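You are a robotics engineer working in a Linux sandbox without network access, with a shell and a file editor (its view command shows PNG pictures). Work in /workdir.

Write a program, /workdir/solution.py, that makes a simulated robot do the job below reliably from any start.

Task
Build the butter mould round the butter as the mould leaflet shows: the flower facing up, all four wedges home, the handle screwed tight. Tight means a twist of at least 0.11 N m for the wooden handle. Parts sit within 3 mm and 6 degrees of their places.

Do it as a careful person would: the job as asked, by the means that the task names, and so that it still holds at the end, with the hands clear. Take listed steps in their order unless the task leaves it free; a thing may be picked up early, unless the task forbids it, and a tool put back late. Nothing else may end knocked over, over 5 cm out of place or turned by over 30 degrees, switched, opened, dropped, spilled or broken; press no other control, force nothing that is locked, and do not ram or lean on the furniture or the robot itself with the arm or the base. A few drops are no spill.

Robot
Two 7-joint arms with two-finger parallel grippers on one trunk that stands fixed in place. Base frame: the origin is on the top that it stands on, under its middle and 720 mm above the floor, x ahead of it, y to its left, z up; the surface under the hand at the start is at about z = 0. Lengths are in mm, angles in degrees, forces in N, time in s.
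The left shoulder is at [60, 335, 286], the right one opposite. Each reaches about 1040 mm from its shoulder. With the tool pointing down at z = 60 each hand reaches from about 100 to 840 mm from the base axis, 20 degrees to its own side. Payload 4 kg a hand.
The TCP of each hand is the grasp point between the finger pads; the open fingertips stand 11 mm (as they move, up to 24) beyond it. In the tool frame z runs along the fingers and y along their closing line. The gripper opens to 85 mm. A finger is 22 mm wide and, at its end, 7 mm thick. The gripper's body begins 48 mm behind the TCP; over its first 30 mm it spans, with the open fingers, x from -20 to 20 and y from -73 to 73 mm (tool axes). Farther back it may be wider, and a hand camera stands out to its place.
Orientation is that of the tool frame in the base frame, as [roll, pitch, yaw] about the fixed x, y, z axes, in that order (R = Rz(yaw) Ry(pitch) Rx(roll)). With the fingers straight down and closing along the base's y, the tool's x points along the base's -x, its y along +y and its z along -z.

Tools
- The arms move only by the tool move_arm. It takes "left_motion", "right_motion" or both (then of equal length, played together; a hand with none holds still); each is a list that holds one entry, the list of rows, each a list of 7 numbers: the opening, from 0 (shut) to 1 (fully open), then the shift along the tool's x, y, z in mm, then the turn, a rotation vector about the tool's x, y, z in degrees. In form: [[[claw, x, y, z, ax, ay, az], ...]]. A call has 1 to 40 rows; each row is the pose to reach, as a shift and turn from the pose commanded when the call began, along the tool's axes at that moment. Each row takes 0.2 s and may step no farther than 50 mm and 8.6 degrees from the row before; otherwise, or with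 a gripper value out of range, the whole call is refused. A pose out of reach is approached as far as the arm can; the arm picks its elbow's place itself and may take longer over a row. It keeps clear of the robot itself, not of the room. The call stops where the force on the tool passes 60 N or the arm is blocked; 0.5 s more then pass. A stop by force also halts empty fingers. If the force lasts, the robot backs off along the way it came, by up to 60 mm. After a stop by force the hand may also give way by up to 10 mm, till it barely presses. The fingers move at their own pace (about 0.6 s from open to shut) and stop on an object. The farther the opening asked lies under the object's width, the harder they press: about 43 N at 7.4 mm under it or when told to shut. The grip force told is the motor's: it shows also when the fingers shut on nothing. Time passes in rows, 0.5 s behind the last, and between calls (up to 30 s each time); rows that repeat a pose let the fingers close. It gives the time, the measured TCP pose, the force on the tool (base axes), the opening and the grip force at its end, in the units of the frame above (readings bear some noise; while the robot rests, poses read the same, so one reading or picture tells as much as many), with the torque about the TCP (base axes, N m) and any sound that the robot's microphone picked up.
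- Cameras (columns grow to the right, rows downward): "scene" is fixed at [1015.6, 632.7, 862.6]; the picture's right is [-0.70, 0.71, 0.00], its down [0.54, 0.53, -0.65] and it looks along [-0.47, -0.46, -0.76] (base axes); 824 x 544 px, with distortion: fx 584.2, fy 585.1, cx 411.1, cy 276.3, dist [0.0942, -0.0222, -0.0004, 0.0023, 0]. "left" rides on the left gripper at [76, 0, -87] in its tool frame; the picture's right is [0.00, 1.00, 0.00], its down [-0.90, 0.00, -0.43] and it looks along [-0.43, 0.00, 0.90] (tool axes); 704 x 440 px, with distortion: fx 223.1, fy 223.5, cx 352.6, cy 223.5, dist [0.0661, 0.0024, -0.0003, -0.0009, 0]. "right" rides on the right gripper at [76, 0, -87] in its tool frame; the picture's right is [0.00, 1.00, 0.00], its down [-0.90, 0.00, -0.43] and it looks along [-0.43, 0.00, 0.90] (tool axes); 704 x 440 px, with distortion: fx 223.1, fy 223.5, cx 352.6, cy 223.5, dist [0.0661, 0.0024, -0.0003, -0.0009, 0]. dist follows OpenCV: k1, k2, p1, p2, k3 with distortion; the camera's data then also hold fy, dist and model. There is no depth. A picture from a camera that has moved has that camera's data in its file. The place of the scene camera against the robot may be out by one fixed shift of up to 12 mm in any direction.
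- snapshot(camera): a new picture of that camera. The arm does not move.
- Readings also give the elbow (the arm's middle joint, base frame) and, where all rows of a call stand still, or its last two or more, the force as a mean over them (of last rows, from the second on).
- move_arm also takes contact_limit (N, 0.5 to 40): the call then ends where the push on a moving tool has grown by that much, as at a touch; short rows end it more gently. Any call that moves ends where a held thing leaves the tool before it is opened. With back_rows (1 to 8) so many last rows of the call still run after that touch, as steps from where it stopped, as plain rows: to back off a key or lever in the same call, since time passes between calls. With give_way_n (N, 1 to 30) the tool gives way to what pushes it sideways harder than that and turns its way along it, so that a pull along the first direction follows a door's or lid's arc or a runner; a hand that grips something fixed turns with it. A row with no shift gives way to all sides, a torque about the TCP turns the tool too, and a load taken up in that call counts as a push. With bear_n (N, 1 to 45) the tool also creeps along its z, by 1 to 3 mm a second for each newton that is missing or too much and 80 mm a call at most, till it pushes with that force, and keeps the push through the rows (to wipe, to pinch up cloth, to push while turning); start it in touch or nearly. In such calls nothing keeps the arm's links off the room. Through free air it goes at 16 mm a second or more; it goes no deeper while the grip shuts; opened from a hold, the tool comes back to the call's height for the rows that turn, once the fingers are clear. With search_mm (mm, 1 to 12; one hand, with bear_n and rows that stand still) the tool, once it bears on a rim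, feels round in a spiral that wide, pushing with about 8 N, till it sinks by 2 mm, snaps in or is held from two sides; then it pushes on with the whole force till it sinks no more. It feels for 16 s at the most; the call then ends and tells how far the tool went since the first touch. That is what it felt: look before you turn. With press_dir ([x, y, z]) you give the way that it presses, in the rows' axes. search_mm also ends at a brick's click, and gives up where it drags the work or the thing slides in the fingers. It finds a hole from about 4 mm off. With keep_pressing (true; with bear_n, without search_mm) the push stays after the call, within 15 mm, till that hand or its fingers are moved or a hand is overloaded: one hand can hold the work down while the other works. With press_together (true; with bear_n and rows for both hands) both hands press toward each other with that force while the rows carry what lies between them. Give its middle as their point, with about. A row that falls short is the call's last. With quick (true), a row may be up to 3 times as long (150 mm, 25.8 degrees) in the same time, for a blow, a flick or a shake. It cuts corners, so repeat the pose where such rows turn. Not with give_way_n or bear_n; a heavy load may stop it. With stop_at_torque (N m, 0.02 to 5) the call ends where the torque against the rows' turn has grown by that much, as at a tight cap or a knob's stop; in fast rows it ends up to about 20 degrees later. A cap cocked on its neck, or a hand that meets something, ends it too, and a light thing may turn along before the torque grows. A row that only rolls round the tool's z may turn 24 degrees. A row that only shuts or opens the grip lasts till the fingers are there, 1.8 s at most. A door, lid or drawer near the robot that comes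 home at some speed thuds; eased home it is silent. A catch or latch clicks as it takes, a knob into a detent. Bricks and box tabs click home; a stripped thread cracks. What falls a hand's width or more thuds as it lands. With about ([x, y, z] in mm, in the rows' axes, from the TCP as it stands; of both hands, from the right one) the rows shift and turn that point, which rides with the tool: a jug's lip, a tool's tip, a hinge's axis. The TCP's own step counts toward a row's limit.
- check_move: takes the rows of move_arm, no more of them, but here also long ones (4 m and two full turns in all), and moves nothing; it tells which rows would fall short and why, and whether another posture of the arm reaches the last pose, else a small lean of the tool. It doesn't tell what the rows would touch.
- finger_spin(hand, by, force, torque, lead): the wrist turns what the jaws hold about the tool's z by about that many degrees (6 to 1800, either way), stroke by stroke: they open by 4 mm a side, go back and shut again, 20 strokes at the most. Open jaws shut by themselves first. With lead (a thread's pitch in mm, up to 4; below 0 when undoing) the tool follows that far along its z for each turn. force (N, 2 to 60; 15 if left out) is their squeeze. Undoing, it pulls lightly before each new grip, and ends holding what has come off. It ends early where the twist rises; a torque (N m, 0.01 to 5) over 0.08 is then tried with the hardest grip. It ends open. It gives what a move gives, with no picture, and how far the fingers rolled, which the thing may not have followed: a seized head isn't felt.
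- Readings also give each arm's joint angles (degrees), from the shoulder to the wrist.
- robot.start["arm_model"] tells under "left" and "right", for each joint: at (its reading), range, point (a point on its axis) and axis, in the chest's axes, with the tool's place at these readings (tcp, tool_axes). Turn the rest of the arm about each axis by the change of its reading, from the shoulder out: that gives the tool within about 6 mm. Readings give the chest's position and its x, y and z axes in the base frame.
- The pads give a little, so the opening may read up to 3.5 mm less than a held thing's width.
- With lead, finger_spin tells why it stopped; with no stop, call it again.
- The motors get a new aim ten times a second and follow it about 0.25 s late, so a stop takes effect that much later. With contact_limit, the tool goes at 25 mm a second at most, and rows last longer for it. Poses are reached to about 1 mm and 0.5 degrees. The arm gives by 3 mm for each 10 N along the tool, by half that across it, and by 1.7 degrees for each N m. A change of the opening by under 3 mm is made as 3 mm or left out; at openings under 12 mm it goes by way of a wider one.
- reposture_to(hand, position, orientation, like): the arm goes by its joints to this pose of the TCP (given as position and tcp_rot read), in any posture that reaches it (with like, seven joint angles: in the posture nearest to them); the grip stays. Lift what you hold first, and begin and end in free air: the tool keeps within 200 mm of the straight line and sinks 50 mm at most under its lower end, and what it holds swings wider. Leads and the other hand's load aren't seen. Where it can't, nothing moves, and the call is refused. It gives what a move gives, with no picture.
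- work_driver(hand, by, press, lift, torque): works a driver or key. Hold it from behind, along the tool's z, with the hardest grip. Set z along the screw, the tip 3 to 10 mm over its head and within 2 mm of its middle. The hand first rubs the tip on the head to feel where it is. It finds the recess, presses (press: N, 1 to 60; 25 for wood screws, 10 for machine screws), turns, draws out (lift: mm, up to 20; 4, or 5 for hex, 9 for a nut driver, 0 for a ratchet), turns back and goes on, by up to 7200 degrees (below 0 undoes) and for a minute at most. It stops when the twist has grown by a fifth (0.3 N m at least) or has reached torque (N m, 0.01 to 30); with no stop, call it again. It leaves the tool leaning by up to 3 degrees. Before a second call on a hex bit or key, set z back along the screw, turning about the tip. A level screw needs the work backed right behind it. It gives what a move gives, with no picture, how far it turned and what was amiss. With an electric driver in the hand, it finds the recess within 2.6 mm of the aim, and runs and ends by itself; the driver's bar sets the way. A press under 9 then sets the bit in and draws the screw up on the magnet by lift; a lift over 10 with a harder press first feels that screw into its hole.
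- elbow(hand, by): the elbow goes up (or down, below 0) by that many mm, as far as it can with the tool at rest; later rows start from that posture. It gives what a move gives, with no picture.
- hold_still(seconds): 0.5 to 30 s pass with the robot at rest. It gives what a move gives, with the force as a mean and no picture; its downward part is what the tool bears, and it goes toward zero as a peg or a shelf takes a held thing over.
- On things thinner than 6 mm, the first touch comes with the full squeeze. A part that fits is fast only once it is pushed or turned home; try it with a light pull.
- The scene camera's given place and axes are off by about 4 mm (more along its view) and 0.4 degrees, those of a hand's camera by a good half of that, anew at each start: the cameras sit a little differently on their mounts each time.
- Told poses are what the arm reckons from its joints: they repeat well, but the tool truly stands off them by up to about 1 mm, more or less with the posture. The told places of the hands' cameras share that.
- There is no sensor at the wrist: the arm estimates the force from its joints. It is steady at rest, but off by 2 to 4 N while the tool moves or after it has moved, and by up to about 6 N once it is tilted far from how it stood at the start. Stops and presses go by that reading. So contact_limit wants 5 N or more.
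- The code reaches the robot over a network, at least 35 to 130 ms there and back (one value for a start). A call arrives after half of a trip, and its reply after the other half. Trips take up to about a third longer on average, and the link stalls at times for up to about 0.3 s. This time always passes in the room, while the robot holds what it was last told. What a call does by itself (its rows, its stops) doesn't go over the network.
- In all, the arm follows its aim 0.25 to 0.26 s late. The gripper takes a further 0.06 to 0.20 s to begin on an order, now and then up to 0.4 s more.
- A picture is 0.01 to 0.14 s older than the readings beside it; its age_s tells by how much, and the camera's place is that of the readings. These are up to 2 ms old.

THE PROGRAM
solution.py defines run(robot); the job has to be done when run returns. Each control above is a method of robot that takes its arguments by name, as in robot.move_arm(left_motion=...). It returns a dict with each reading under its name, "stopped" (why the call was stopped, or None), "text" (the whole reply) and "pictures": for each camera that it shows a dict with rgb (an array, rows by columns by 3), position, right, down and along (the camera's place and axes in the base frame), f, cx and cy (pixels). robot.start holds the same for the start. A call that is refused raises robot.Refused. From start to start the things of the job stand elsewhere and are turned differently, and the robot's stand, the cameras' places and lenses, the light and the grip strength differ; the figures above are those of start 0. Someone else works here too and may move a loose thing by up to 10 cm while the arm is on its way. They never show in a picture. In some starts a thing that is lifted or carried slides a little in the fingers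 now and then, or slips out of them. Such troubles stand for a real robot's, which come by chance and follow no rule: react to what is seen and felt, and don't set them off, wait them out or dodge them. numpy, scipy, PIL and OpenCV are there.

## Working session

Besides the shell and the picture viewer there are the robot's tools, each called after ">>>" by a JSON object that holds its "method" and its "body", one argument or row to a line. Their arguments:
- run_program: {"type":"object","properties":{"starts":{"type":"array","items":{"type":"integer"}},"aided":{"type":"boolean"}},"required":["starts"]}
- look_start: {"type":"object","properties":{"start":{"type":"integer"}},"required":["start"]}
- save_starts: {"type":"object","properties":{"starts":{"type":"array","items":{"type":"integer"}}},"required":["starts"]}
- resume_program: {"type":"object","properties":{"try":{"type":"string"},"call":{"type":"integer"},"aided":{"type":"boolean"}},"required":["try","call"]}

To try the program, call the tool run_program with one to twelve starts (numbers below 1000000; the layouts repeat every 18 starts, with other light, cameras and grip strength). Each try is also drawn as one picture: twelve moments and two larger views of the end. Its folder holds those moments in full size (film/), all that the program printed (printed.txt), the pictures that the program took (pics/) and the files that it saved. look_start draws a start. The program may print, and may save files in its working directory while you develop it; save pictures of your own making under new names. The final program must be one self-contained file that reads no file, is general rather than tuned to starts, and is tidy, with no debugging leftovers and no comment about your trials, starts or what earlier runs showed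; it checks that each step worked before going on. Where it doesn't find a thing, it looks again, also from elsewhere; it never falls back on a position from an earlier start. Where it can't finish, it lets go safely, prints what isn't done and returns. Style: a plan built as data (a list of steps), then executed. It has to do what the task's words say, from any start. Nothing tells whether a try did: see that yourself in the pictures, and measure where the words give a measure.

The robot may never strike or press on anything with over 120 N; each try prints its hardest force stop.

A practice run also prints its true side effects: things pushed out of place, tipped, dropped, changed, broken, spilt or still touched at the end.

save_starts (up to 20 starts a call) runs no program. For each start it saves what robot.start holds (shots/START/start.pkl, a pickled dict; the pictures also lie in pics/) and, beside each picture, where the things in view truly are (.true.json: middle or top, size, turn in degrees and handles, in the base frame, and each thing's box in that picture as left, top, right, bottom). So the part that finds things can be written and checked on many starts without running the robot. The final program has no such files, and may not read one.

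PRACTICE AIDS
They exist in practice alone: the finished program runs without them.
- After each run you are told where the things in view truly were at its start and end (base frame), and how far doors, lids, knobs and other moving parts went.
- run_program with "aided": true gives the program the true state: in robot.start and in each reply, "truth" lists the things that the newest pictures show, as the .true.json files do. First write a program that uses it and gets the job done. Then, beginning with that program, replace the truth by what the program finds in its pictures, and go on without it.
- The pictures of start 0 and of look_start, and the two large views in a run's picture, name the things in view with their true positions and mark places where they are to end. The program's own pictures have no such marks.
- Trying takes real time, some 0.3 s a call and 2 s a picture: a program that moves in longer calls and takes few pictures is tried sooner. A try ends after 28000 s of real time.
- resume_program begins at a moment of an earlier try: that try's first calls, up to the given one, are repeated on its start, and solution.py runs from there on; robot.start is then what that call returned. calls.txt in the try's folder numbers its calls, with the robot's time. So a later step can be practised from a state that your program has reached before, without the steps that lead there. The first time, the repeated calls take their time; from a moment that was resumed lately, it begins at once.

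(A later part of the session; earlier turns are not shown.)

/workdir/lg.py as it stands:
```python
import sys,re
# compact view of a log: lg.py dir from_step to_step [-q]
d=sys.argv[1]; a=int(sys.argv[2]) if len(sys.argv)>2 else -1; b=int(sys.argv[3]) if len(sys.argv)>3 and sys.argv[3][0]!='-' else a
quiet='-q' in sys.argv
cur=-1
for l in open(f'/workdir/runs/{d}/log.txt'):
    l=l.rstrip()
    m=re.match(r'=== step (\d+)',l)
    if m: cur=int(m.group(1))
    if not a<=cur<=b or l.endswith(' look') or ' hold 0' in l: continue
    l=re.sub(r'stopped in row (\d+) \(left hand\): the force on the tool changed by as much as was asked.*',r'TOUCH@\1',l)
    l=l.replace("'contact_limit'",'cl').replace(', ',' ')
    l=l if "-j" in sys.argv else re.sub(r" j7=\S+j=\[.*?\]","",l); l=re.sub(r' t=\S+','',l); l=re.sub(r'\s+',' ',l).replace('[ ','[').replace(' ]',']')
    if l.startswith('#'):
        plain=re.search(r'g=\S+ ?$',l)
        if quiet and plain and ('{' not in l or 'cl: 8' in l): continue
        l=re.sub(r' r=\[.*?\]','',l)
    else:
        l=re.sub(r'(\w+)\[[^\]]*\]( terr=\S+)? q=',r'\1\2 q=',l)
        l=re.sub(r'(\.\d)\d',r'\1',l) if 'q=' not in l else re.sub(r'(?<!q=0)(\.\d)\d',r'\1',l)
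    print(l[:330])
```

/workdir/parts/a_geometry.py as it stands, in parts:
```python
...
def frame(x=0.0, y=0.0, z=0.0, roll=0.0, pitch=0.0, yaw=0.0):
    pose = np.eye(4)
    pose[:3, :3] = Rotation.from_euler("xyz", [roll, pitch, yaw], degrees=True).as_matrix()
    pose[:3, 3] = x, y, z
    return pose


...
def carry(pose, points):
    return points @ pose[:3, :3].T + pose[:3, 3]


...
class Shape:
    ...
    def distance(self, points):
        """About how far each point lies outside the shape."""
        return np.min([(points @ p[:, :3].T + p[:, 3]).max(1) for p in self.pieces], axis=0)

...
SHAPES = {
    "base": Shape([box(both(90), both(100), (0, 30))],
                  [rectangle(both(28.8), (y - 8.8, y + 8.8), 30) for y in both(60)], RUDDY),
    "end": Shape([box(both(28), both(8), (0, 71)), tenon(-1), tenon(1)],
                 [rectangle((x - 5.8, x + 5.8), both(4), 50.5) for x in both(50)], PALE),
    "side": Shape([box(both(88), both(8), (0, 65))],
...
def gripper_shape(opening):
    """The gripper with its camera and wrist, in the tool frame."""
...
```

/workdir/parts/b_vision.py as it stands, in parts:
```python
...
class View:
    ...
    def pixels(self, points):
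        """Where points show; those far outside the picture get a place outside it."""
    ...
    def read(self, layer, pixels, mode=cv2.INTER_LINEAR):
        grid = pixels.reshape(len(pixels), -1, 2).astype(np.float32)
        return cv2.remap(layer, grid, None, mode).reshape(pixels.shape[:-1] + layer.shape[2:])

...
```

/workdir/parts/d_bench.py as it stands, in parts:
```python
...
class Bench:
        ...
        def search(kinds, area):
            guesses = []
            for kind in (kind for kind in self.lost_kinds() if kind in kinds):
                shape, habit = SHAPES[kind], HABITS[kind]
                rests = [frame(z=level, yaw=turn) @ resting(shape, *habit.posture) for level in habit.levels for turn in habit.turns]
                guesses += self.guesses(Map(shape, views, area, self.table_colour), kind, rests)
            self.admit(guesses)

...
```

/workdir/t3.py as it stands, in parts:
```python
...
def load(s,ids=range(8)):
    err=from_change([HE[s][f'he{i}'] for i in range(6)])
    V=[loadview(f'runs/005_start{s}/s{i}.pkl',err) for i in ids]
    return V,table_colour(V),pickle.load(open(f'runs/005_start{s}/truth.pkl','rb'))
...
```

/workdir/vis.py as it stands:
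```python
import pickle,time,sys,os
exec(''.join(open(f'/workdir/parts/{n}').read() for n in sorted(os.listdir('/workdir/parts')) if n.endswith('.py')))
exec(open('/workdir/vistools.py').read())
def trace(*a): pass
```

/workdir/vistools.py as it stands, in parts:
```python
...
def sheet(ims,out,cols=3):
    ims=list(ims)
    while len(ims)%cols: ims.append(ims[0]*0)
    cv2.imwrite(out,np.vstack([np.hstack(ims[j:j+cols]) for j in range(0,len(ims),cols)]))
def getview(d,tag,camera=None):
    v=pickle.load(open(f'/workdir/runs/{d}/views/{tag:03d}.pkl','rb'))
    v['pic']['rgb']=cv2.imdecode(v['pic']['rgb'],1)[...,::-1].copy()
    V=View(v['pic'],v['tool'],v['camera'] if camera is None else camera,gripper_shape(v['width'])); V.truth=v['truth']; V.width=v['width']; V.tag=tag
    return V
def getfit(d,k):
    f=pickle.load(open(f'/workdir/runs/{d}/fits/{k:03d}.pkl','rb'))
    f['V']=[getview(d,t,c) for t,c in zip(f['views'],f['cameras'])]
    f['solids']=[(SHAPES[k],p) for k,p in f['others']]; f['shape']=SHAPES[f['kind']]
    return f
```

>>> {"method": "run_program", "body": {
  "starts": [0,1],
  "aided": true
}}

```text
start 0: the program ran to its end; ended at 625 s after 330 calls; force stops 0; side effects: none; picture: runs/015_start0/film.png
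truly, at the start (base frame, mm): mould end middle [483.0, -60.0, 46.0], turned 164.0 degrees; mould side middle [598.0, -92.0, 43.0], turned 74.0 degrees; mould end middle [425.0, -43.0, 46.0], turned 164.0 degrees; mould side middle [541.0, -76.0, 43.0], turned 74.0 degrees; locking wedge middle [609.0, 394.0, 47.0], turned 92.0 degrees; locking wedge middle [607.0, 440.0, 47.0], turned 92.0 degrees; locking wedge middle [605.0, 486.0, 47.0], turned 92.0 degrees; locking wedge middle [604.0, 532.0, 47.0], turned 92.0 degrees; flower plate middle [365.0, 507.0, 16.0], turned -97.0 degrees; cold butter block middle [509.0, 459.0, 29.0], turned -178.0 degrees; mould lid middle [506.0, 544.0, 32.0], turned -178.0 degrees; wooden handle middle [619.0, 345.0, 27.0], turned 100.0 degrees; butter board middle [501.0, 459.0, 21.0], turned 92.0 degrees; mould wall board middle [517.0, -69.0, 5.0], turned 74.0 degrees; mould base middle [500.0, 200.0, 15.0], turned 90.0 degrees; mould leaflet middle [246.0, 214.0, 133.0], turned 90.0 degrees
truly, at the end (base frame, mm): mould end middle [500.0, 139.0, 60.0], turned -90.0 degrees; mould side middle [463.0, 198.0, 63.0], turned 90.0 degrees; mould end middle [500.0, 259.0, 60.0], turned -89.0 degrees; mould side middle [537.0, 199.0, 63.0], turned 90.0 degrees; locking wedge middle [551.0, 259.0, 80.0], turned 91.0 degrees; locking wedge middle [551.0, 138.0, 80.0], turned 90.0 degrees; locking wedge middle [450.0, 258.0, 80.0], turned 90.0 degrees; locking wedge middle [450.0, 138.0, 80.0], turned 91.0 degrees; mould lid middle [500.0, 198.0, 105.0], turned 90.0 degrees; wooden handle middle [520.0, 424.0, 27.0], turned 32.0 degrees; butter board middle [512.0, 455.0, 21.0], turned 95.0 degrees; mould base middle [500.0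, 200.0, 15.0], turned 90.0 degrees; mould leaflet middle [246.0, 214.0, 133.0], turned 90.0 degrees
Setback: the wedge is not where it was.
Setback: the wedge is not where it was.
Setback: the fingers did not get to the handle.
Setback: the fingers did not get to the handle.
cpu 125 calls 330

start 1: the program ran to its end; ended at 637 s after 357 calls; force stops 0; side effects: none; picture: runs/015_start1/film.png
truly, at the start (base frame, mm): mould end middle [484.0, -59.0, 46.0], turned -175.0 degrees; mould side middle [604.0, -50.0, 43.0], turned 95.0 degrees; mould end middle [424.0, -64.0, 46.0], turned -175.0 degrees; mould side middle [544.0, -54.0, 43.0], turned 95.0 degrees; locking wedge middle [615.0, 396.0, 47.0], turned 90.0 degrees; locking wedge middle [615.0, 442.0, 47.0], turned 90.0 degrees; locking wedge middle [615.0, 488.0, 47.0], turned 90.0 degrees; locking wedge middle [615.0, 534.0, 47.0], turned 90.0 degrees; flower plate middle [650.0, 277.0, 8.0], turned 70.0 degrees; cold butter block middle [518.0, 465.0, 29.0], turned 180.0 degrees; mould lid middle [518.0, 550.0, 32.0], turned 180.0 degrees; wooden handle middle [473.0, 610.0, 17.0], turned -104.0 degrees; mould leaflet middle [245.0, 237.0, 133.0], turned 92.0 degrees; butter board middle [510.0, 465.0, 21.0], turned 90.0 degrees; mould wall board middle [519.0, -56.0, 5.0], turned 95.0 degrees; mould base middle [500.0, 200.0, 15.0], turned 90.0 degrees
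truly, at the end (base frame, mm): mould end middle [500.0, 260.0, 60.0], turned -90.0 degrees; mould side middle [464.0, 199.0, 63.0], turned 91.0 degrees; mould end middle [501.0, 140.0, 60.0], turned -90.0 degrees; mould side middle [536.0, 200.0, 63.0], turned 90.0 degrees; locking wedge middle [550.0, 260.0, 80.0], turned 90.0 degrees; locking wedge middle [551.0, 140.0, 80.0], turned 90.0 degrees; locking wedge middle [449.0, 259.0, 80.0], turned 91.0 degrees; locking wedge middle [452.0, 373.0, 15.0], turned -167.0 degrees; cold butter block middle [501.0, 200.0, 65.0], turned 91.0 degrees; mould lid middle [531.0, 545.0, 32.0], turned -176.0 degrees; wooden handle middle [473.0, 610.0, 17.0], turned -104.0 degrees; butter board middle [531.0, 460.0, 21.0], turned 94.0 degrees; mould leaflet middle [245.0, 237.0, 133.0], turned 92.0 degrees; mould base middle [500.0, 200.0, 15.0], turned 90.0 degrees
Setback: the wedge is not where it was.
Setback: the wedge is not where it was.
Setback: the near right wedge does not go into its place.
solution.py:1517: UserWarning: Gimbal lock detected. Setting third angle to zero since it is not possible to uniquely determine all angles.
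  print(f"  {tag}:", *(fmt(a) for a in args if not isinstance(a, list)), extra, file=LOG)
Setback: the wedge has slipped.
in travel
    if self.go(*((pose, STEADY if self.held else FAST) for pose in stops)):
       ~~~~~~~^^^^^^^^^^^^^^^^^^^^^^^^^^^^^^^^^^^^^^^^^^^^^^^^^^^^^^^^^^^^
  File "solution.py", line 1083, in go
    raise Setback(f"the {thing.kind} has slipped", thing)
<run_path>.Setback: the wedge has slipped

cpu 136 calls 357
```

```bash
cd /workdir; python3 lg.py 015_start0 6 9 -q | grep -v "base\|held\|grip:" | cut -c1-220 | head -60; echo ...; python3 lg.py 015_start0 11 11 -j | grep -v review | cut -c1-300 | head -50
```

```text
=== step 6 far left wedge (resume at call 151) cpu 64
 inspect: wedge terr=0.1 q=0.77 l=77 n=80 [608.7 394.9 12.0 0.0 -0. 2.5] fit#53
#164 move 20 {cl: 6} p=[549.8 259.7 120.8] F=[-1.2 0.0 -0.8] w=16.0 g=42.7
 down: [0.1 0.1 -0.7 0.0 -0.2 -0.1]
 confirm: wedge terr=1.5 q=0.59 l=59 n=39 [550.1 260.5 43.4 -0.2 0.2 1.6] [0.0 0.0 -1.3 -0.1 0.2 1.6] fit#62
=== step 7 far right wedge (resume at call 169) cpu 66
 inspect: wedge terr=11.2 q=0.26 l=46 n=81 [608.0 441.2 11.9 0. -0.0 3.1] fit#63
 SETBACK the wedge is not where it was (resume at call 174) cpu 66
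 found: wedge terr=0.6 q=0.73 l=65 n=215 [617.5 442.3 12.2 0.0 0.0 2.5]
 hunted#185 15s lost: []
 review: lid terr=7.6 q=0.77 l=65 n=459 [510.8 540.7 10.4 0.0 -0.0 5.4]
 review: wedge terr=5.5 q=0.68 l=75 n=147 [609. 533.4 11.9 0. 0.0 5.2]
 review: handle terr=15.4 q=0.25 l=27 n=235 [593.4 352.1 21.1 11.6 84.0 2.1]
 review: wedge terr=9.0 q=0.24 l=62 n=193 [604.1 487.9 12.3 -0.0 0.0 4.1]
 review: rack terr=11.7 q=0.32 l=36 n=592 [507.1 456.3 -0. 0. -0. 3.8]
 review: wedge terr=0.6 q=0.73 l=65 n=214 [617.5 442.3 12.2 0.0 0.0 2.5]
 found: handle terr=0.9 q=0.73 l=56 n=259 [608.2 351.6 26.0 7.2 86.7 -1.3]
 hunted#185 5s lost: []
=== step 7 far right wedge (resume at call 186) cpu 88
 inspect: wedge terr=0.6 q=0.69 l=71 n=95 [617.1 442.4 12.2 0.0 -0. 4.2] fit#64
#199 move 20 {cl: 6} p=[549.7 139.5 121.5] F=[-1.2 -0.1 -0.5] w=16.0 g=43.2
 down: [0.2 -0.0 -0.2 0.0 0.1 0.1]
 confirm: wedge terr=1.3 q=0.63 l=63 n=38 [550.2 140.8 43.4 0.4 -0.4 0.1] [0.6 0.6 -1.1 0.5 -0.4 0.2] fit#73
=== step 8 near left wedge (resume at call 204) cpu 89
 inspect: wedge terr=9.0 q=0.16 l=24 n=96 [601.5 488.0 12.3 -0. 0.0 7.7] fit#74
 SETBACK the wedge is not where it was (resume at call 209) cpu 90
 found: wedge terr=1.2 q=0.72 l=69 n=231 [613.3 487.9 11.9 -0.0 -0.0 4.0]
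 hunted#220 13s lost: []
 review: lid terr=0.8 q=0.80 l=71 n=514 [511.0 540.5 10.3 -0.0 -0.0 5.5]
 review: wedge terr=0.4 q=0.70 l=73 n=188 [609. 533.3 11.8 0. 0.0 3.9]
 review: rack terr=11.7 q=0.29 l=28 n=629 [506.3 457.0 -0. 0. -0. 2.8]
 review: handle terr=0.9 q=0.71 l=61 n=235 [608.3 351.4 25.8 30.6 85.9 21.6]
 review: wedge terr=1.2 q=0.72 l=68 n=234 [613.3 487.9 12.0 -0.0 -0.0 4.6]
=== step 8 near left wedge (resume at call 221) cpu 104
 inspect: wedge terr=1.2 q=0.71 l=71 n=87 [613.0 488.2 11.6 -0.0 -0.0 4.9] fit#75
#234 move 20 {cl: 6} p=[450.7 260.1 120.8] F=[-0.8 0.0 0.3] w=16.0 g=43.2
 down: [0.3 0.3 -0.8 0.0 -0.1 -0.2]
 confirm: wedge terr=1.7 q=0.56 l=56 n=35 [451.0 261.5 44. 0.1 0.2 0.0] [0.3 1.2 -0.7 0.2 0.1 0.2] fit#84
=== step 9 near right wedge (resume at call 239) cpu 105
 inspect: wedge terr=0.4 q=0.73 l=74 n=81 [608.8 533.7 11.8 0.0 0.0 5.0] fit#85
#252 move 18 {cl: 6} p=[450.6 139.3 120.5] F=[-0.6 -0.7 1.5] w=16.0 g=42.8
 down: [0.7 -0.3 -0.4 -0. -0.2 0.3]
 confirm: wedge terr=1.5 q=0.63 l=63 n=36 [450.6 141.3 43.1 0.3 -0.1 1.4] [0.1 1.1 -1.2 0.3 -0.1 1.6] fit#94
...
=== step 11 handle (resume at call 276) cpu 108
 grip: handle[608.3 351.4 25.8 0. 86.4 -9.0] terr=0.6 2.0 [633.3 348.1 39.9 176.4 2. 80.8] 72 [515.0 450.4 25.5 0. 86. -78.9] [520.5 425.9 39.8 176. 2. 10.9]
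#277 move 8 p=[660.2 287.4 110.8] F=[-0.4 -0.9 1.0] w=72.8 g=0.1 j7=-74.6,-85,sag=5,j=[13 50 19 67 -16 65]
#279 move 4 p=[630.5 350.6 86.2] F=[-0.7 -1.6 -0.3] w=72.8 g=0.0 j7=-64.0,-79,sag=4,j=[5 46 16 81 -18 53]
 inspect: handle terr=0.6 q=0.75 l=64 n=137 [608.0 351.6 25.7 -14.1 85.9 -22.4] fit#105
#281 move 2 p=[629.8 350.7 85.6] F=[-0.7 -1.0 -0.8] w=72.8 g=0.1 j7=-64.6,-80,sag=4,j=[6 46 17 82 -19 52]
#282 move 12 {cl: 8} p=[633.3 348.7 39.6] F=[-1.4 -0.6 -1.3] w=72.8 g=0.0 j7=-63.6,-80,sag=3,j=[5 50 15 83 -20 47]
#283 move 1 p=[633.3 349.1 39.8] F=[-1.9 -0.3 -1.3] w=52.0 g=42.9 j7=-63.3,-81,sag=3,j=[5 50 15 83 -20 46]
#284 move 4 p=[633.3 348.3 53.8] F=[-0.9 -0.7 -1.4] w=52.0 g=42.7 j7=-63.8,-81,sag=3,j=[5 49 16 83 -20 48]
#285 move 16 p=[520.7 425.6 69.0] F=[-1.2 -0.3 -1.2] w=52.0 g=43.1 j7=4.8,-0,sag=2,j=[-17 40 -3 98 -3 45]
 held: handle terr=0.9 q=0.77 l=77 n=48 [514.0 450.3 54.2 -0.0 85.9 -78.7] 0.8 [-0.9 -0.5 1.0 0.0 0.3 0.1] fit#106
#287 move 15 {cl: 6} p=[521.5 425.9 39.9] F=[-1.5 0.1 0.2] w=52.0 g=42.5 j7=5.0,-0,sag=1,j=[-17 43 -3 98 -3 41] TOUCH@14
#288 move 1 p=[521.5 425.9 39.8] F=[-1.4 0.0 -0.2] w=66.0 g=0.0 j7=5.0,-0,sag=1,j=[-17 43 -3 98 -3 41]
#289 move 5 p=[522.7 428.9 80.0] F=[-2.1 0.4 -1.0] w=66.0 g=0.0 j7=5.0,0,sag=1,j=[-17 39 -3 96 -3 47]
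 grip: handle[515.0 450.4 25.5 0. 86. -78.9] terr=1.1 2.0 [526.3 408.5 43.1 -163.0 -44.6 88.1] 55.5 [520. 425. 10. 0. 0. -78.9] [520.2 439.8 54.4 180. 40. 89.0]
#290 move 15 p=[563.8 376.6 99.2] F=[-0.9 -0.5 -0.2] w=56.0 g=0.1 j7=-78.0,-95,sag=8,j=[10 40 24 92 -20 52]
#292 move 9 p=[538.4 376.3 90.8] F=[1.0 0.7 -0.2] w=56.0 g=0.0 j7=-103.4,-95,sag=38,j=[37 63 42 77 4 74]
#293 elbo 0 {'hand': 'left' 'by': 36.42644802852669} p=[538.4 377.1 90.6] F=[0.9 0.5 0.6] w=56.0 g=0.0 j7=-118.4,-95,sag=4,j=[25 58 18 76 24 77]
 inspect: handle terr=1.1 q=0.67 l=64 n=149 [514.9 450.2 23.5 -3.2 86.4 -82.3] fit#107
#295 move 2 p=[538.7 376.2 72.4] F=[0.5 1.8 2.2] w=56.0 g=0.1 j7=-119.0,-95,sag=5,j=[26 60 18 76 23 76]
#296 move 12 {cl: 8} p=[539.3 376.4 71.6] F=[0.8 0.6 3.1] w=56.0 g=0.0 j7=-118.8,-95,sag=6,j=[25 60 18 76 23 76] TOUCH@4
#297 move 1 p=[538.9 376.5 72.0] F=[1.5 -0.1 1.9] w=56.0 g=0.0 j7=-118.8,-95,sag=5,j=[25 60 18 76 23 76]
 SETBACK the fingers did not get to the handle (resume at call 297) cpu 115
#298 move 2 p=[538.2 376.7 72.2] F=[1.7 0.2 3.1] w=56.0 g=0.1 j7=-119.0,-95,sag=5,j=[26 60 18 76 23 76]
#299 move 1 p=[538.2 376.7 72.2] F=[1.6 0.5 3.0] w=56.0 g=0.1 j7=-119.0,-95,sag=5,j=[26 60 18 76 23 76]
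#300 move 5 p=[548.8 349.0 98.2] F=[1.4 1.3 0.0] w=56.0 g=0.0 j7=-118.0,-98,sag=5,j=[27 59 18 71 22 82]
#301 move 11 p=[525.7 504.2 171.1] F=[-1.5 0.4 -0.4] w=85.2 g=0.1 j7=-68.9,-70,sag=1,j=[-19 32 2 88 -1 59]
#303 move 15 p=[474.9 504.2 170.5] F=[-0.3 -0.1 -0.9] w=85.2 g=0.0 j7=11.0,22,sag=6,j=[-37 29 -21 97 13 56]
#305 move 6 p=[535.8 404.5 170.0] F=[-1.2 0.1 -0.6] w=85.2 g=0.0 j7=-3.1,8,sag=7,j=[-23 33 -22 90 14 59]
#307 move 15 p=[475.3 394.5 170.2] F=[-0.4 -0.3 -1.2] w=85.2 g=0.0 j7=72.6,98,sag=27,j=[-41 32 -47 102 28 58]
#308 elbo 0 {'hand': 'left' 'by': 24.88502941339891} p=[475.4 394.5 170.3] F=[-0.8 -0.3 -1.0] w=85.2 g=0.0 j7=86.2,98,sag=7,j=[-26 26 -24 103 13 54]
 found: handle terr=1.2 q=0.81 l=78 n=307 [515.3 450.6 25.1 27.9 85.9 -51.4]
 hunted#309 5s lost: []
#310 move 1 p=[475.3 394.6 170.2] F=[-0.7 -0.1 -0.8] w=85.2 g=0.0 j7=86.2,98,sag=7,j=[-26 26 -24 103 13 54]
=== step 11 handle (resume at call 310) cpu 121
 grip: handle[515.3 450.6 25.1 0. 86.4 -79.5] terr=1.2 2.0 [526.9 408.8 45.5 -162.9 -45.0 87.4] 55.5 [520. 425. 10. 0. 0. -78.9] [520.2 443.0 54.4 180. 40. 89.0]
#311 move 24 p=[552.6 379.5 109.5] F=[-1.0 -0.5 -1.0] w=56.0 g=0.0 j7=-55.3,-69,sag=5,j=[6 38 19 93 -15 52]
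#312 move 5 p=[563.8 376.8 100.5] F=[-1.2 0.3 -0.1] w=56.0 g=0.0 j7=-76.7,-95,sag=10,j=[10 41 26 92 -21 53]
#314 move 9 p=[538.3 378.6 91.4] F=[1.5 0.5 -0.6] w=56.0 g=0.0 j7=-102.4,-94,sag=42,j=[38 63 43 77 4 73]
#315 elbo 0 {'hand': 'left' 'by': 40.40073615366089} p=[538.3 379.9 91.7] F=[2.0 2.0 0.8] w=56.0 g=0.1 j7=-117.4,-94,sag=7,j=[27 58 20 77 23 76]
 inspect: handle terr=1.2 q=0.63 l=61 n=146 [514.9 449.7 21.8 -31.3 85.5 -110.6] fit#108
#317 move 2 p=[539.0 376.1 71.9] F=[1.1 1.4 1.1] w=56.0 g=0.0 j7=-117.6,-95,sag=7,j=[26 60 20 76 21 76]
#318 move 11 {cl: 8} p=[537.8 378.1 71.0] F=[0.6 1.2 1.1] w=56.0 g=0.0 j7=-117.4,-95,sag=7,j=[26 60 20 76 21 75] TOUCH@4
#319 move 1 p=[537.8 378.1 71.0] F=[0.7 1.3 1.4] w=56.0 g=0.1 j7=-117.4,-95,sag=7,j=[26 60 20 76 21 75]
 SETBACK the fingers did not get to the handle (resume at call 319) cpu 125
#320 move 23 p=[515.6 449.3 114.7] F=[-1.5 -0.6 -1.5] w=60.0 g=0.1 j7=-5.9,14,sag=16,j=[-34 38 -30 97 24 51]
#321 move 12 {cl: 8} p=[514.7 450.5 67.4] F=[-1.9 0.3 -0.9] w=60.0 g=0.0 j7=-7.6,15,sag=16,j=[-32 42 -27 100 26 44]
#322 fing 0 {'hand': 'left' 'by': 90 'lead': 2 'torque': 0.15} p=[514.8 450.5 67.5] F=[-2.0 0.3 -0.9] w=0.0 g=31.8 j7=-7.6,15,sag=16,j=[-32 42 -27 100 26 44] the jaws are shut and hold nothing fingers rolled: 0.0 strokes: 0 stopped: the jaws are shut and hold nothing
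[('mould lid' [500.0 198.0 105.0] 90.0) ('wooden handle' [520.0 424.0 27.0] 32.0) ('mould base' [500.0 200.0 15.0] 90.0)] [-0.1 -0.2 0.0]
#324 fing 0 {'hand': 'left' 'by': 90 'lead': 2 'torque': 0.2} p=[514.8 450.5 67.5] F=[-1.8 0.3 -0.9] w=0.0 g=31.7 j7=-7.6,15,sag=16,j=[-32 42 -27 100 26 44] the jaws are shut and hold nothing fingers rolled: 0.0 strokes: 0 stopped: the jaws are shut and hold nothing
```

```bash
cd /workdir; grep "found: rack" runs/015_start[01]/log.txt | cut -c1-150; python3 lg.py 015_start0 6 6 | grep -v "base\|held" | cut -c1-220 | head -14; echo; python3 lg.py 015_start1 9 9 | grep -v "base\|review" | cut -c1-220 | head -70
```

```text
runs/015_start0/log.txt:  found: rack[501.43 460.1   -0.     0.    -0.     2.07] terr=1.2 q=0.64 l=62 n=342 [501.43 460.1   -0.     0.    -0.     2.07
runs/015_start1/log.txt:  found: rack[510.69 465.85  -0.     0.    -0.    -0.21] terr=1.1 q=0.66 l=67 n=408 [510.69 465.85  -0.     0.    -0.    -0.21
=== step 6 far left wedge (resume at call 151) cpu 64
 grip: wedge[608.9 394.1 12.0 0.0 -0.0 3.2] terr=0.1 2.0 [608.9 394.0 88.5 -179.9 -0.0 3.2] 32 [550.0 260.2 44.9 -0.0 0.0 -0.0] [550.0 260.3 121.4 179.9 0.0 -0.0]
#152 move 15 p=[556.2 356.0 150.4] F=[-0.4 -0.5 -0.8] w=32.0 g=0.2
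#154 move 4 p=[608.7 394.7 126.2] F=[-1.4 -0.3 -0.7] w=32.0 g=0.1
 inspect: wedge terr=0.1 q=0.77 l=77 n=80 [608.7 394.9 12.0 0.0 -0. 2.5] fit#53
#156 move 2 p=[607.9 394.9 125.9] F=[-0.6 0.1 -0.6] w=32.0 g=0.1
#157 move 10 {cl: 8} p=[608.5 394.8 88.0] F=[-1.0 0.6 -0.5] w=32.0 g=0.1
#158 move 1 p=[608.5 394.9 88.0] F=[-1.2 0.6 0.1] w=16.0 g=42.4
#159 move 9 p=[623.7 394.7 104.6] F=[-1.3 0.8 -1.7] w=16.0 g=43.2
#160 move 15 p=[549.7 260.6 167.0] F=[-1.2 0.2 0.0] w=16.0 g=42.9
#162 move 4 p=[549.9 259.9 156.0] F=[-0.5 -0.5 -0.8] w=16.0 g=43.0
#164 move 20 {cl: 6} p=[549.8 259.7 120.8] F=[-1.2 0.0 -0.8] w=16.0 g=42.7
 down: [0.1 0.1 -0.7 0.0 -0.2 -0.1]
#165 move 1 p=[549.8 259.7 120.7] F=[-0.6 0.1 -0.4] w=29.5 g=0.0

=== step 9 near right wedge (resume at call 247) cpu 102
 grip: wedge[619.8 534.6 11.9 -0.0 0.0 2.9] terr=9.2 2.0 [619.8 534.6 88.4 179.9 0.0 2.9] 32 [450.4 139.0 44.8 -0.0 -0.0 -0.0] [450.4 139.0 121.3 179.9 -0.0 -0.0]
#248 move 10 p=[567.6 497.0 150.7] F=[-0.7 -0.3 0.2] w=32.8 g=0.1
#250 move 4 p=[620.4 534.7 126.7] F=[-0.4 -0.4 1.4] w=32.8 g=0.0
 inspect: wedge terr=9.2 q=0.32 l=43 n=76 [619.6 536.0 11.6 0.0 0.0 7.7] fit#88
#252 move 2 p=[620.0 535.5 125.4] F=[-0.4 -0.3 1.0] w=32.8 g=0.0
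#253 move 10 {cl: 8} p=[620.3 535.7 88.4] F=[0.3 0.4 0.0] w=32.8 g=0.1
#254 move 1 p=[620.3 535.7 88.4] F=[0.2 0.4 0.1] w=16.4 g=29.9
#255 move 4 p=[620.1 535.4 102.4] F=[0.5 0.8 -1.0] w=16.4 g=29.6
#256 move 31 p=[451.0 139.2 171.3] F=[-2.2 2.0 7.2] w=16.0 g=29.7
 held: wedge terr=10.6 q=0.22 l=22 n=45 [450.5 139.6 94.2 0.0 0.0 -0.0] 0.7 [9.4 -0.0 0.6 -0.0 -0.9 -1.0] fit#89
#258 move 4 p=[442.8 139.2 162.8] F=[-2.0 2.3 15.4] w=16.0 g=29.8
 held: wedge terr=9.9 q=0.59 l=59 n=55 [452.7 139.0 85.8 -0.0 -0.4 0.2] 0.7 [-1.6 -0.1 -7.6 0.1 7.5 0.2] fit#93
#260 move 4 p=[441.1 139.0 146.9] F=[-6.2 1.1 15.8] w=16.0 g=29.7
 held: wedge terr=14.7 q=0.23 l=23 n=47 [447. 138.9 77.4 -0.0 0.3 -0.5] 0.5 [-4.8 -0.1 -15.5 -0.0 7.1 0.1] fit#97
#262 move 5 p=[444.6 139.4 127.7] F=[-5.2 0.7 9.6] w=16.0 g=30.4
 held: wedge terr=6.0 q=0.27 l=27 n=37 [448.0 139.5 74.7 -0.1 0.2 -0.3] 0.5 [-3.2 0.0 -8.4 0.0 -3.2 0.0] fit#101
#264 move 2 p=[444.8 138.8 122.9] F=[-11.9 0.5 11.2] w=16.0 g=29.6
#265 move 20 {cl: 6} p=[452.3 139.8 120.9] F=[-0.3 -0.8 0.0] w=16.0 g=29.7 TOUCH@3
 down: [3.7 0.4 31.9 0.0 -0.0 0.2]
#266 move 4 p=[446.9 139.3 126.0] F=[0.6 0.7 -0.8] w=16.0 g=29.3
#267 move 8 p=[447.3 138.6 133.6] F=[-0.3 -0.4 1.1] w=16.0 g=29.7
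 held: wedge terr=5.1 q=0.38 l=38 n=29 [449.7 138.7 90.2 -0.0 -0.1 -0.3] 0.5 [-1.5 -0.1 -0.2 0.3 -0.7 -0.3] fit#105
#269 move 4 p=[449.4 138.1 121.9] F=[-0.3 0.8 1.1] w=16.0 g=30.0
 held: wedge terr=4.9 q=0.41 l=41 n=19 [450.6 138.0 78.7 -0.1 0. 0.8] 0.4 [0.5 0.1 -1.7 0.0 -2.6 0.4] fit#109
#271 move 20 {cl: 6} p=[449.5 139.3 119.0] F=[-0.1 1.1 1.1] w=16.0 g=29.3 TOUCH@8
 down: [-0.1 -0.1 31.0 -0.0 0.0 -0.0]
#272 move 4 p=[449.4 139.5 126.4] F=[0.3 0.2 -0.5] w=16.0 g=29.7
#273 move 8 p=[448.6 139.2 134.0] F=[-0.2 1.2 1.0] w=16.0 g=30.1
 held: wedge terr=5.5 q=0.53 l=53 n=31 [450.2 139.3 91.2 -0.0 -0.1 -0.0] 0.5 [0.6 0.0 -6.1 0.2 6.5 -0.3] fit#113
#275 move 4 p=[449.1 138.0 121.5] F=[0.1 0.5 0.5] w=16.0 g=29.8
 held: wedge terr=6.1 q=0.45 l=45 n=22 [450.6 138.1 78.7 -0.0 -0.0 0.9] 0.4 [-0.2 0. -0.0 0.0 -2.2 0.4] fit#117
#277 move 20 {cl: 6} p=[449.0 138.3 119.2] F=[-0.1 -0.3 1.7] w=16.0 g=29.8 TOUCH@8
 down: [0.7 -0.3 31.7 -0.0 -0.1 0.]
#278 move 4 p=[448.1 139.0 125.0] F=[0.2 0.2 0.0] w=16.0 g=30.0
#279 move 1 p=[448.2 139.0 125.1] F=[0.2 0.2 0.0] w=16.0 g=30.2
 SETBACK the near right wedge does not go into its place (resume at call 279) cpu 104
#280 move 2 p=[448.1 139.0 125.1] F=[0.2 0.2 -0.1] w=16.0 g=30.0
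#281 move 1 p=[448.1 138.9 125.1] F=[0.3 0.1 0.0] w=24.4 g=0.2
#282 move 5 p=[454.8 139.4 165.1] F=[0.5 0.8 0.6] w=24.4 g=0.0
#283 move 18 p=[453.5 219.0 169.9] F=[-0.6 0.5 1.2] w=85.2 g=0.0
#285 move 15 p=[404.3 218.9 170.4] F=[0.8 -0.7 1.0] w=85.2 g=0.0
#287 move 8 p=[464.6 119.2 177.8] F=[0.1 1.7 -0.2] w=85.2 g=0.0
#289 move 15 p=[404.6 109.3 177.8] F=[0.3 0.2 1.4] w=85.2 g=0.0
 found: wedge terr=0.4 q=0.81 l=81 n=299 [348.9 104.0 4.9 -35.1 -89.9 -107.4]
 hunted#290 16s lost: []
#291 move 1 p=[404.7 109.2 177.7] F=[0.2 0.2 1.4] w=85.2 g=0.1
=== step 9 near right wedge (resume at call 294) cpu 122
 grip: wedge[348.9 104.0 4.9 -35.1 -89.9 -107.4] terr=0.4 2.0 [377.8 126.1 26.5 -179.9 1.9 37.4] 35.4 [454.8 355.4 14.8 -81.9 -90. 0.] [449.7 391.5 36.3 180. 2. 98.0]
#295 move 20 p=[353.8 64.3 79.8] F=[0.9 0.5 0.8] w=35.6 g=0.1
#297 move 4 p=[378.4 126.9 71.0] F=[0.2 -0.3 2.4] w=35.6 g=0.0
 inspect: wedge terr=0.4 q=0.44 l=74 n=147 [348.9 104.0 5.3 -56.1 -89.9 -87.] fit#122
#299 move 2 p=[378.9 126.4 55.9] F=[-1.3 1.2 2.2] w=35.6 g=0.1
#300 move 8 {cl: 8} p=[378.1 125.5 26.7] F=[-0.1 0.0 1.4] w=35.6 g=0.0
#301 move 1 p=[378.1 125.6 26.7] F=[-0.1 0.1 1.5] w=16.0 g=30.7
#302 move 4 p=[378.2 125.6 40.6] F=[0.3 0.1 -0.9] w=16.0 g=30.2
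#303 move 28 p=[450.0 390.9 66.2] F=[0.4 -0.1 0.9] w=16.0 g=29.5
 held: wedge terr=1.0 q=0.66 l=66 n=54 [455. 354.5 45.2 -179.8 -89.7 97.9] 0.7 [-0.7 -0.1 1.7 0.0 -2.4 -0.1] fit#123
#305 move 15 {cl: 6} p=[450.0 391.7 37.6] F=[-0.4 0.8 1.1] w=16.0 g=29.5 TOUCH@13
#306 move 1 p=[450.0 391.7 37.5] F=[-0.2 0.8 0.6] w=30.0 g=0.0
#307 move 5 p=[449.9 393.0 77.6] F=[1.1 -0.8 -0.5] w=30.0 g=0.0
 grip: wedge[454.8 355.4 14.8 -81.9 -90. 0.] terr=0.2 2.0 [450.5 390.2 30.7 -180. 2. 8.0] 85.0 [454.8 355.4 14.8 -81.9 -90. 0.] [450.5 390.2 30.7 -180. 2. 8.0]
#308 move 17 p=[400.4 347.3 80.9] F=[-0.1 0.3 1.1] w=85.2 g=0.1
#310 move 5 p=[451.2 390.2 55.7] F=[1.2 -0.8 0.6] w=85.2 g=0.1
 inspect: wedge terr=0.2 q=0.73 l=70 n=129 [454.8 355.4 15.2 139.3 -89.9 139.0] fit#124
#312 move 2 p=[451.2 390.1 55.7] F=[1.0 -0.7 0.6] w=85.2 g=0.0
#313 move 7 {cl: 8} p=[450.2 390.2 31.5] F=[0.4 -0.3 1.3] w=85.2 g=0.0
#314 move 1 p=[450.6 390.3 31.9] F=[-0.1 -0.3 3.8] w=70.0 g=29.7
#315 move 4 p=[450.4 390.1 45.8] F=[0.1 0.9 -1.4] w=70.0 g=30.0
#316 move 3 p=[451.1 390.1 61.5] F=[0.6 0.1 -0.2] w=70.0 g=29.9
```

```bash
cd /workdir; python3 - <<'EOF'
exec(open('vis.py').read())
f=getfit('015_start0',85); ims=[]
rack=frame(512,455,0,yaw=5)
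for v in f['V']+[getview('015_start0',t) for t in (278,280)]:
    u=v.pixels(carry(rack,np.array([[105,y,42.] for y in (-80,80)])))
    c=u.mean(0).astype(int); print(u.round())
    im=v.picture['rgb'][...,::-1]
    x0,y0=max(0,c[0]-110),max(0,c[1]-70)
    ims.append(cv2.resize(im[y0:y0+140,x0:x0+220],(660,420),interpolation=cv2.INTER_CUBIC))
sheet(ims,'v/h.png',2)
EOF
```

```text
[[494. 133.]
 [297. 139.]]
[[537. 208.]
 [339. 213.]]
[[ 264.   85.]
 [ -33. -507.]]
[[ 326.  192.]
 [  95. -502.]]
```

View /workdir/v/h.png

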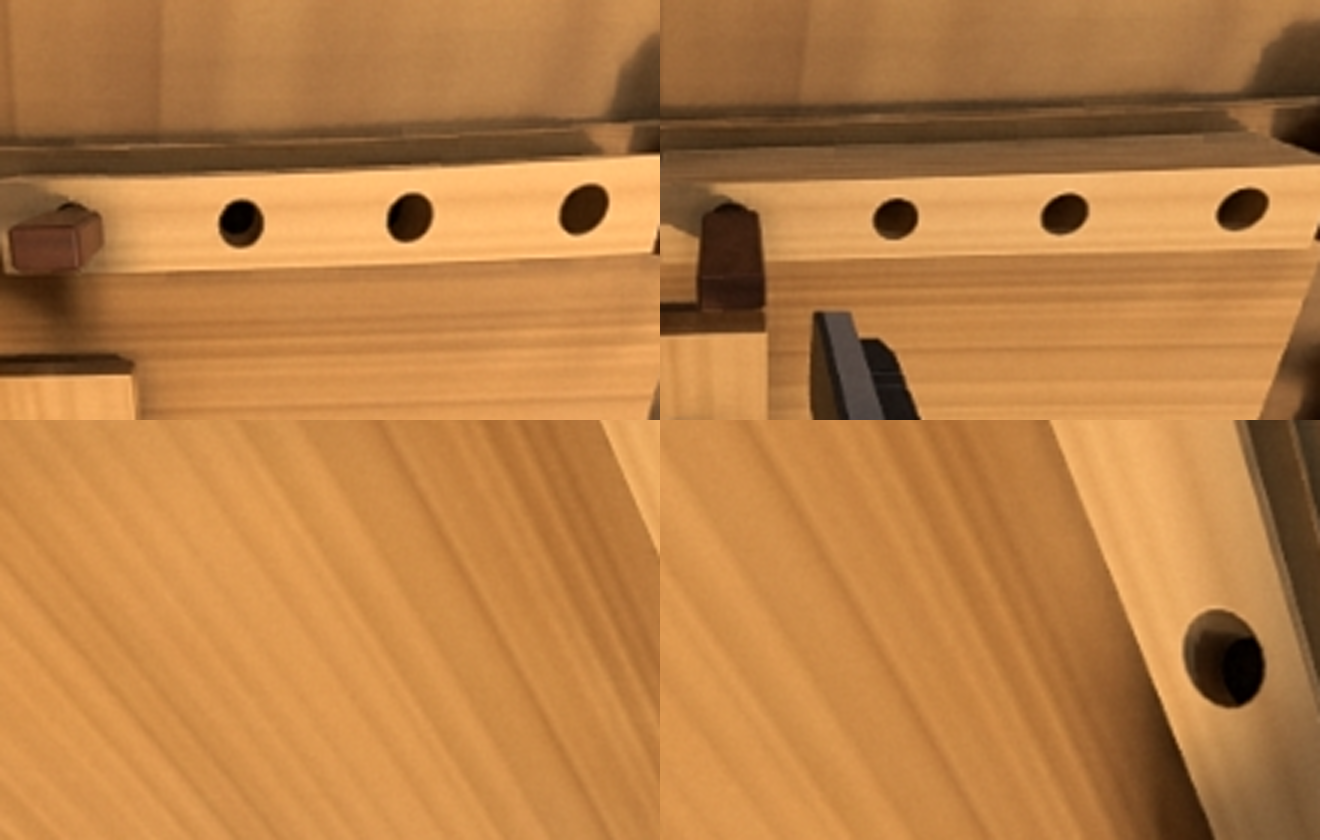

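```bash
cd /workdir; grep -E "^#(295|317) " runs/015_start0/log.txt | cut -c1-110; python3 - <<'EOF'
exec(open('vis.py').read())
d=pickle.load(open('runs/015_start0/state297.pkl','rb'))
import re
l=[l for l in open('runs/015_start0/log.txt') if l.startswith('#295 ')][0]
p=list(map(float,re.search(r'p=\[(.*?)\]',l).group(1).split())); r=list(map(float,re.search(r'r=\[(.*?)\]',l).group(1).split()))
tool=frame(*p,*r); g=gripper_shape(56)
for t in d['things']:
    sh=SHAPES[t['kind']]; pts=carry(inv(tool)@t['pose'],sh.points); dd=g.distance(pts)
    if dd.min()<25: print(t['kind'],t['pose'][:3,3].round(),dd.min().round(1),pts[dd.argmin()].round())
EOF
```

```text
#295 t=558.5 move 2  p=[538.7 376.2 72.4] r=[-162.8 -44.7 87.8] F=[0.5 1.8 2.2] w=56.0 g=0.1 j7=-119.0,-95,sag
#317 t=601.9 move 2  p=[539.0 376.1 71.9] r=[-162.6 -44.4 87.8] F=[1.1 1.4 1.1] w=56.0 g=0.0 j7=-117.6,-95,sag
end [501. 260.  24.] 22.7 [-62. -33. -88.]
side [536. 200.  29.] 11.9 [-47. -16. -76.]
wedge [551. 261.  43.] 3.6 [ -49.  -11. -106.]
rack [501. 460.  -0.] 19.5 [-19.  63.   6.]
handle [515. 450.  24.] 24.4 [-3. -5. 44.]
```

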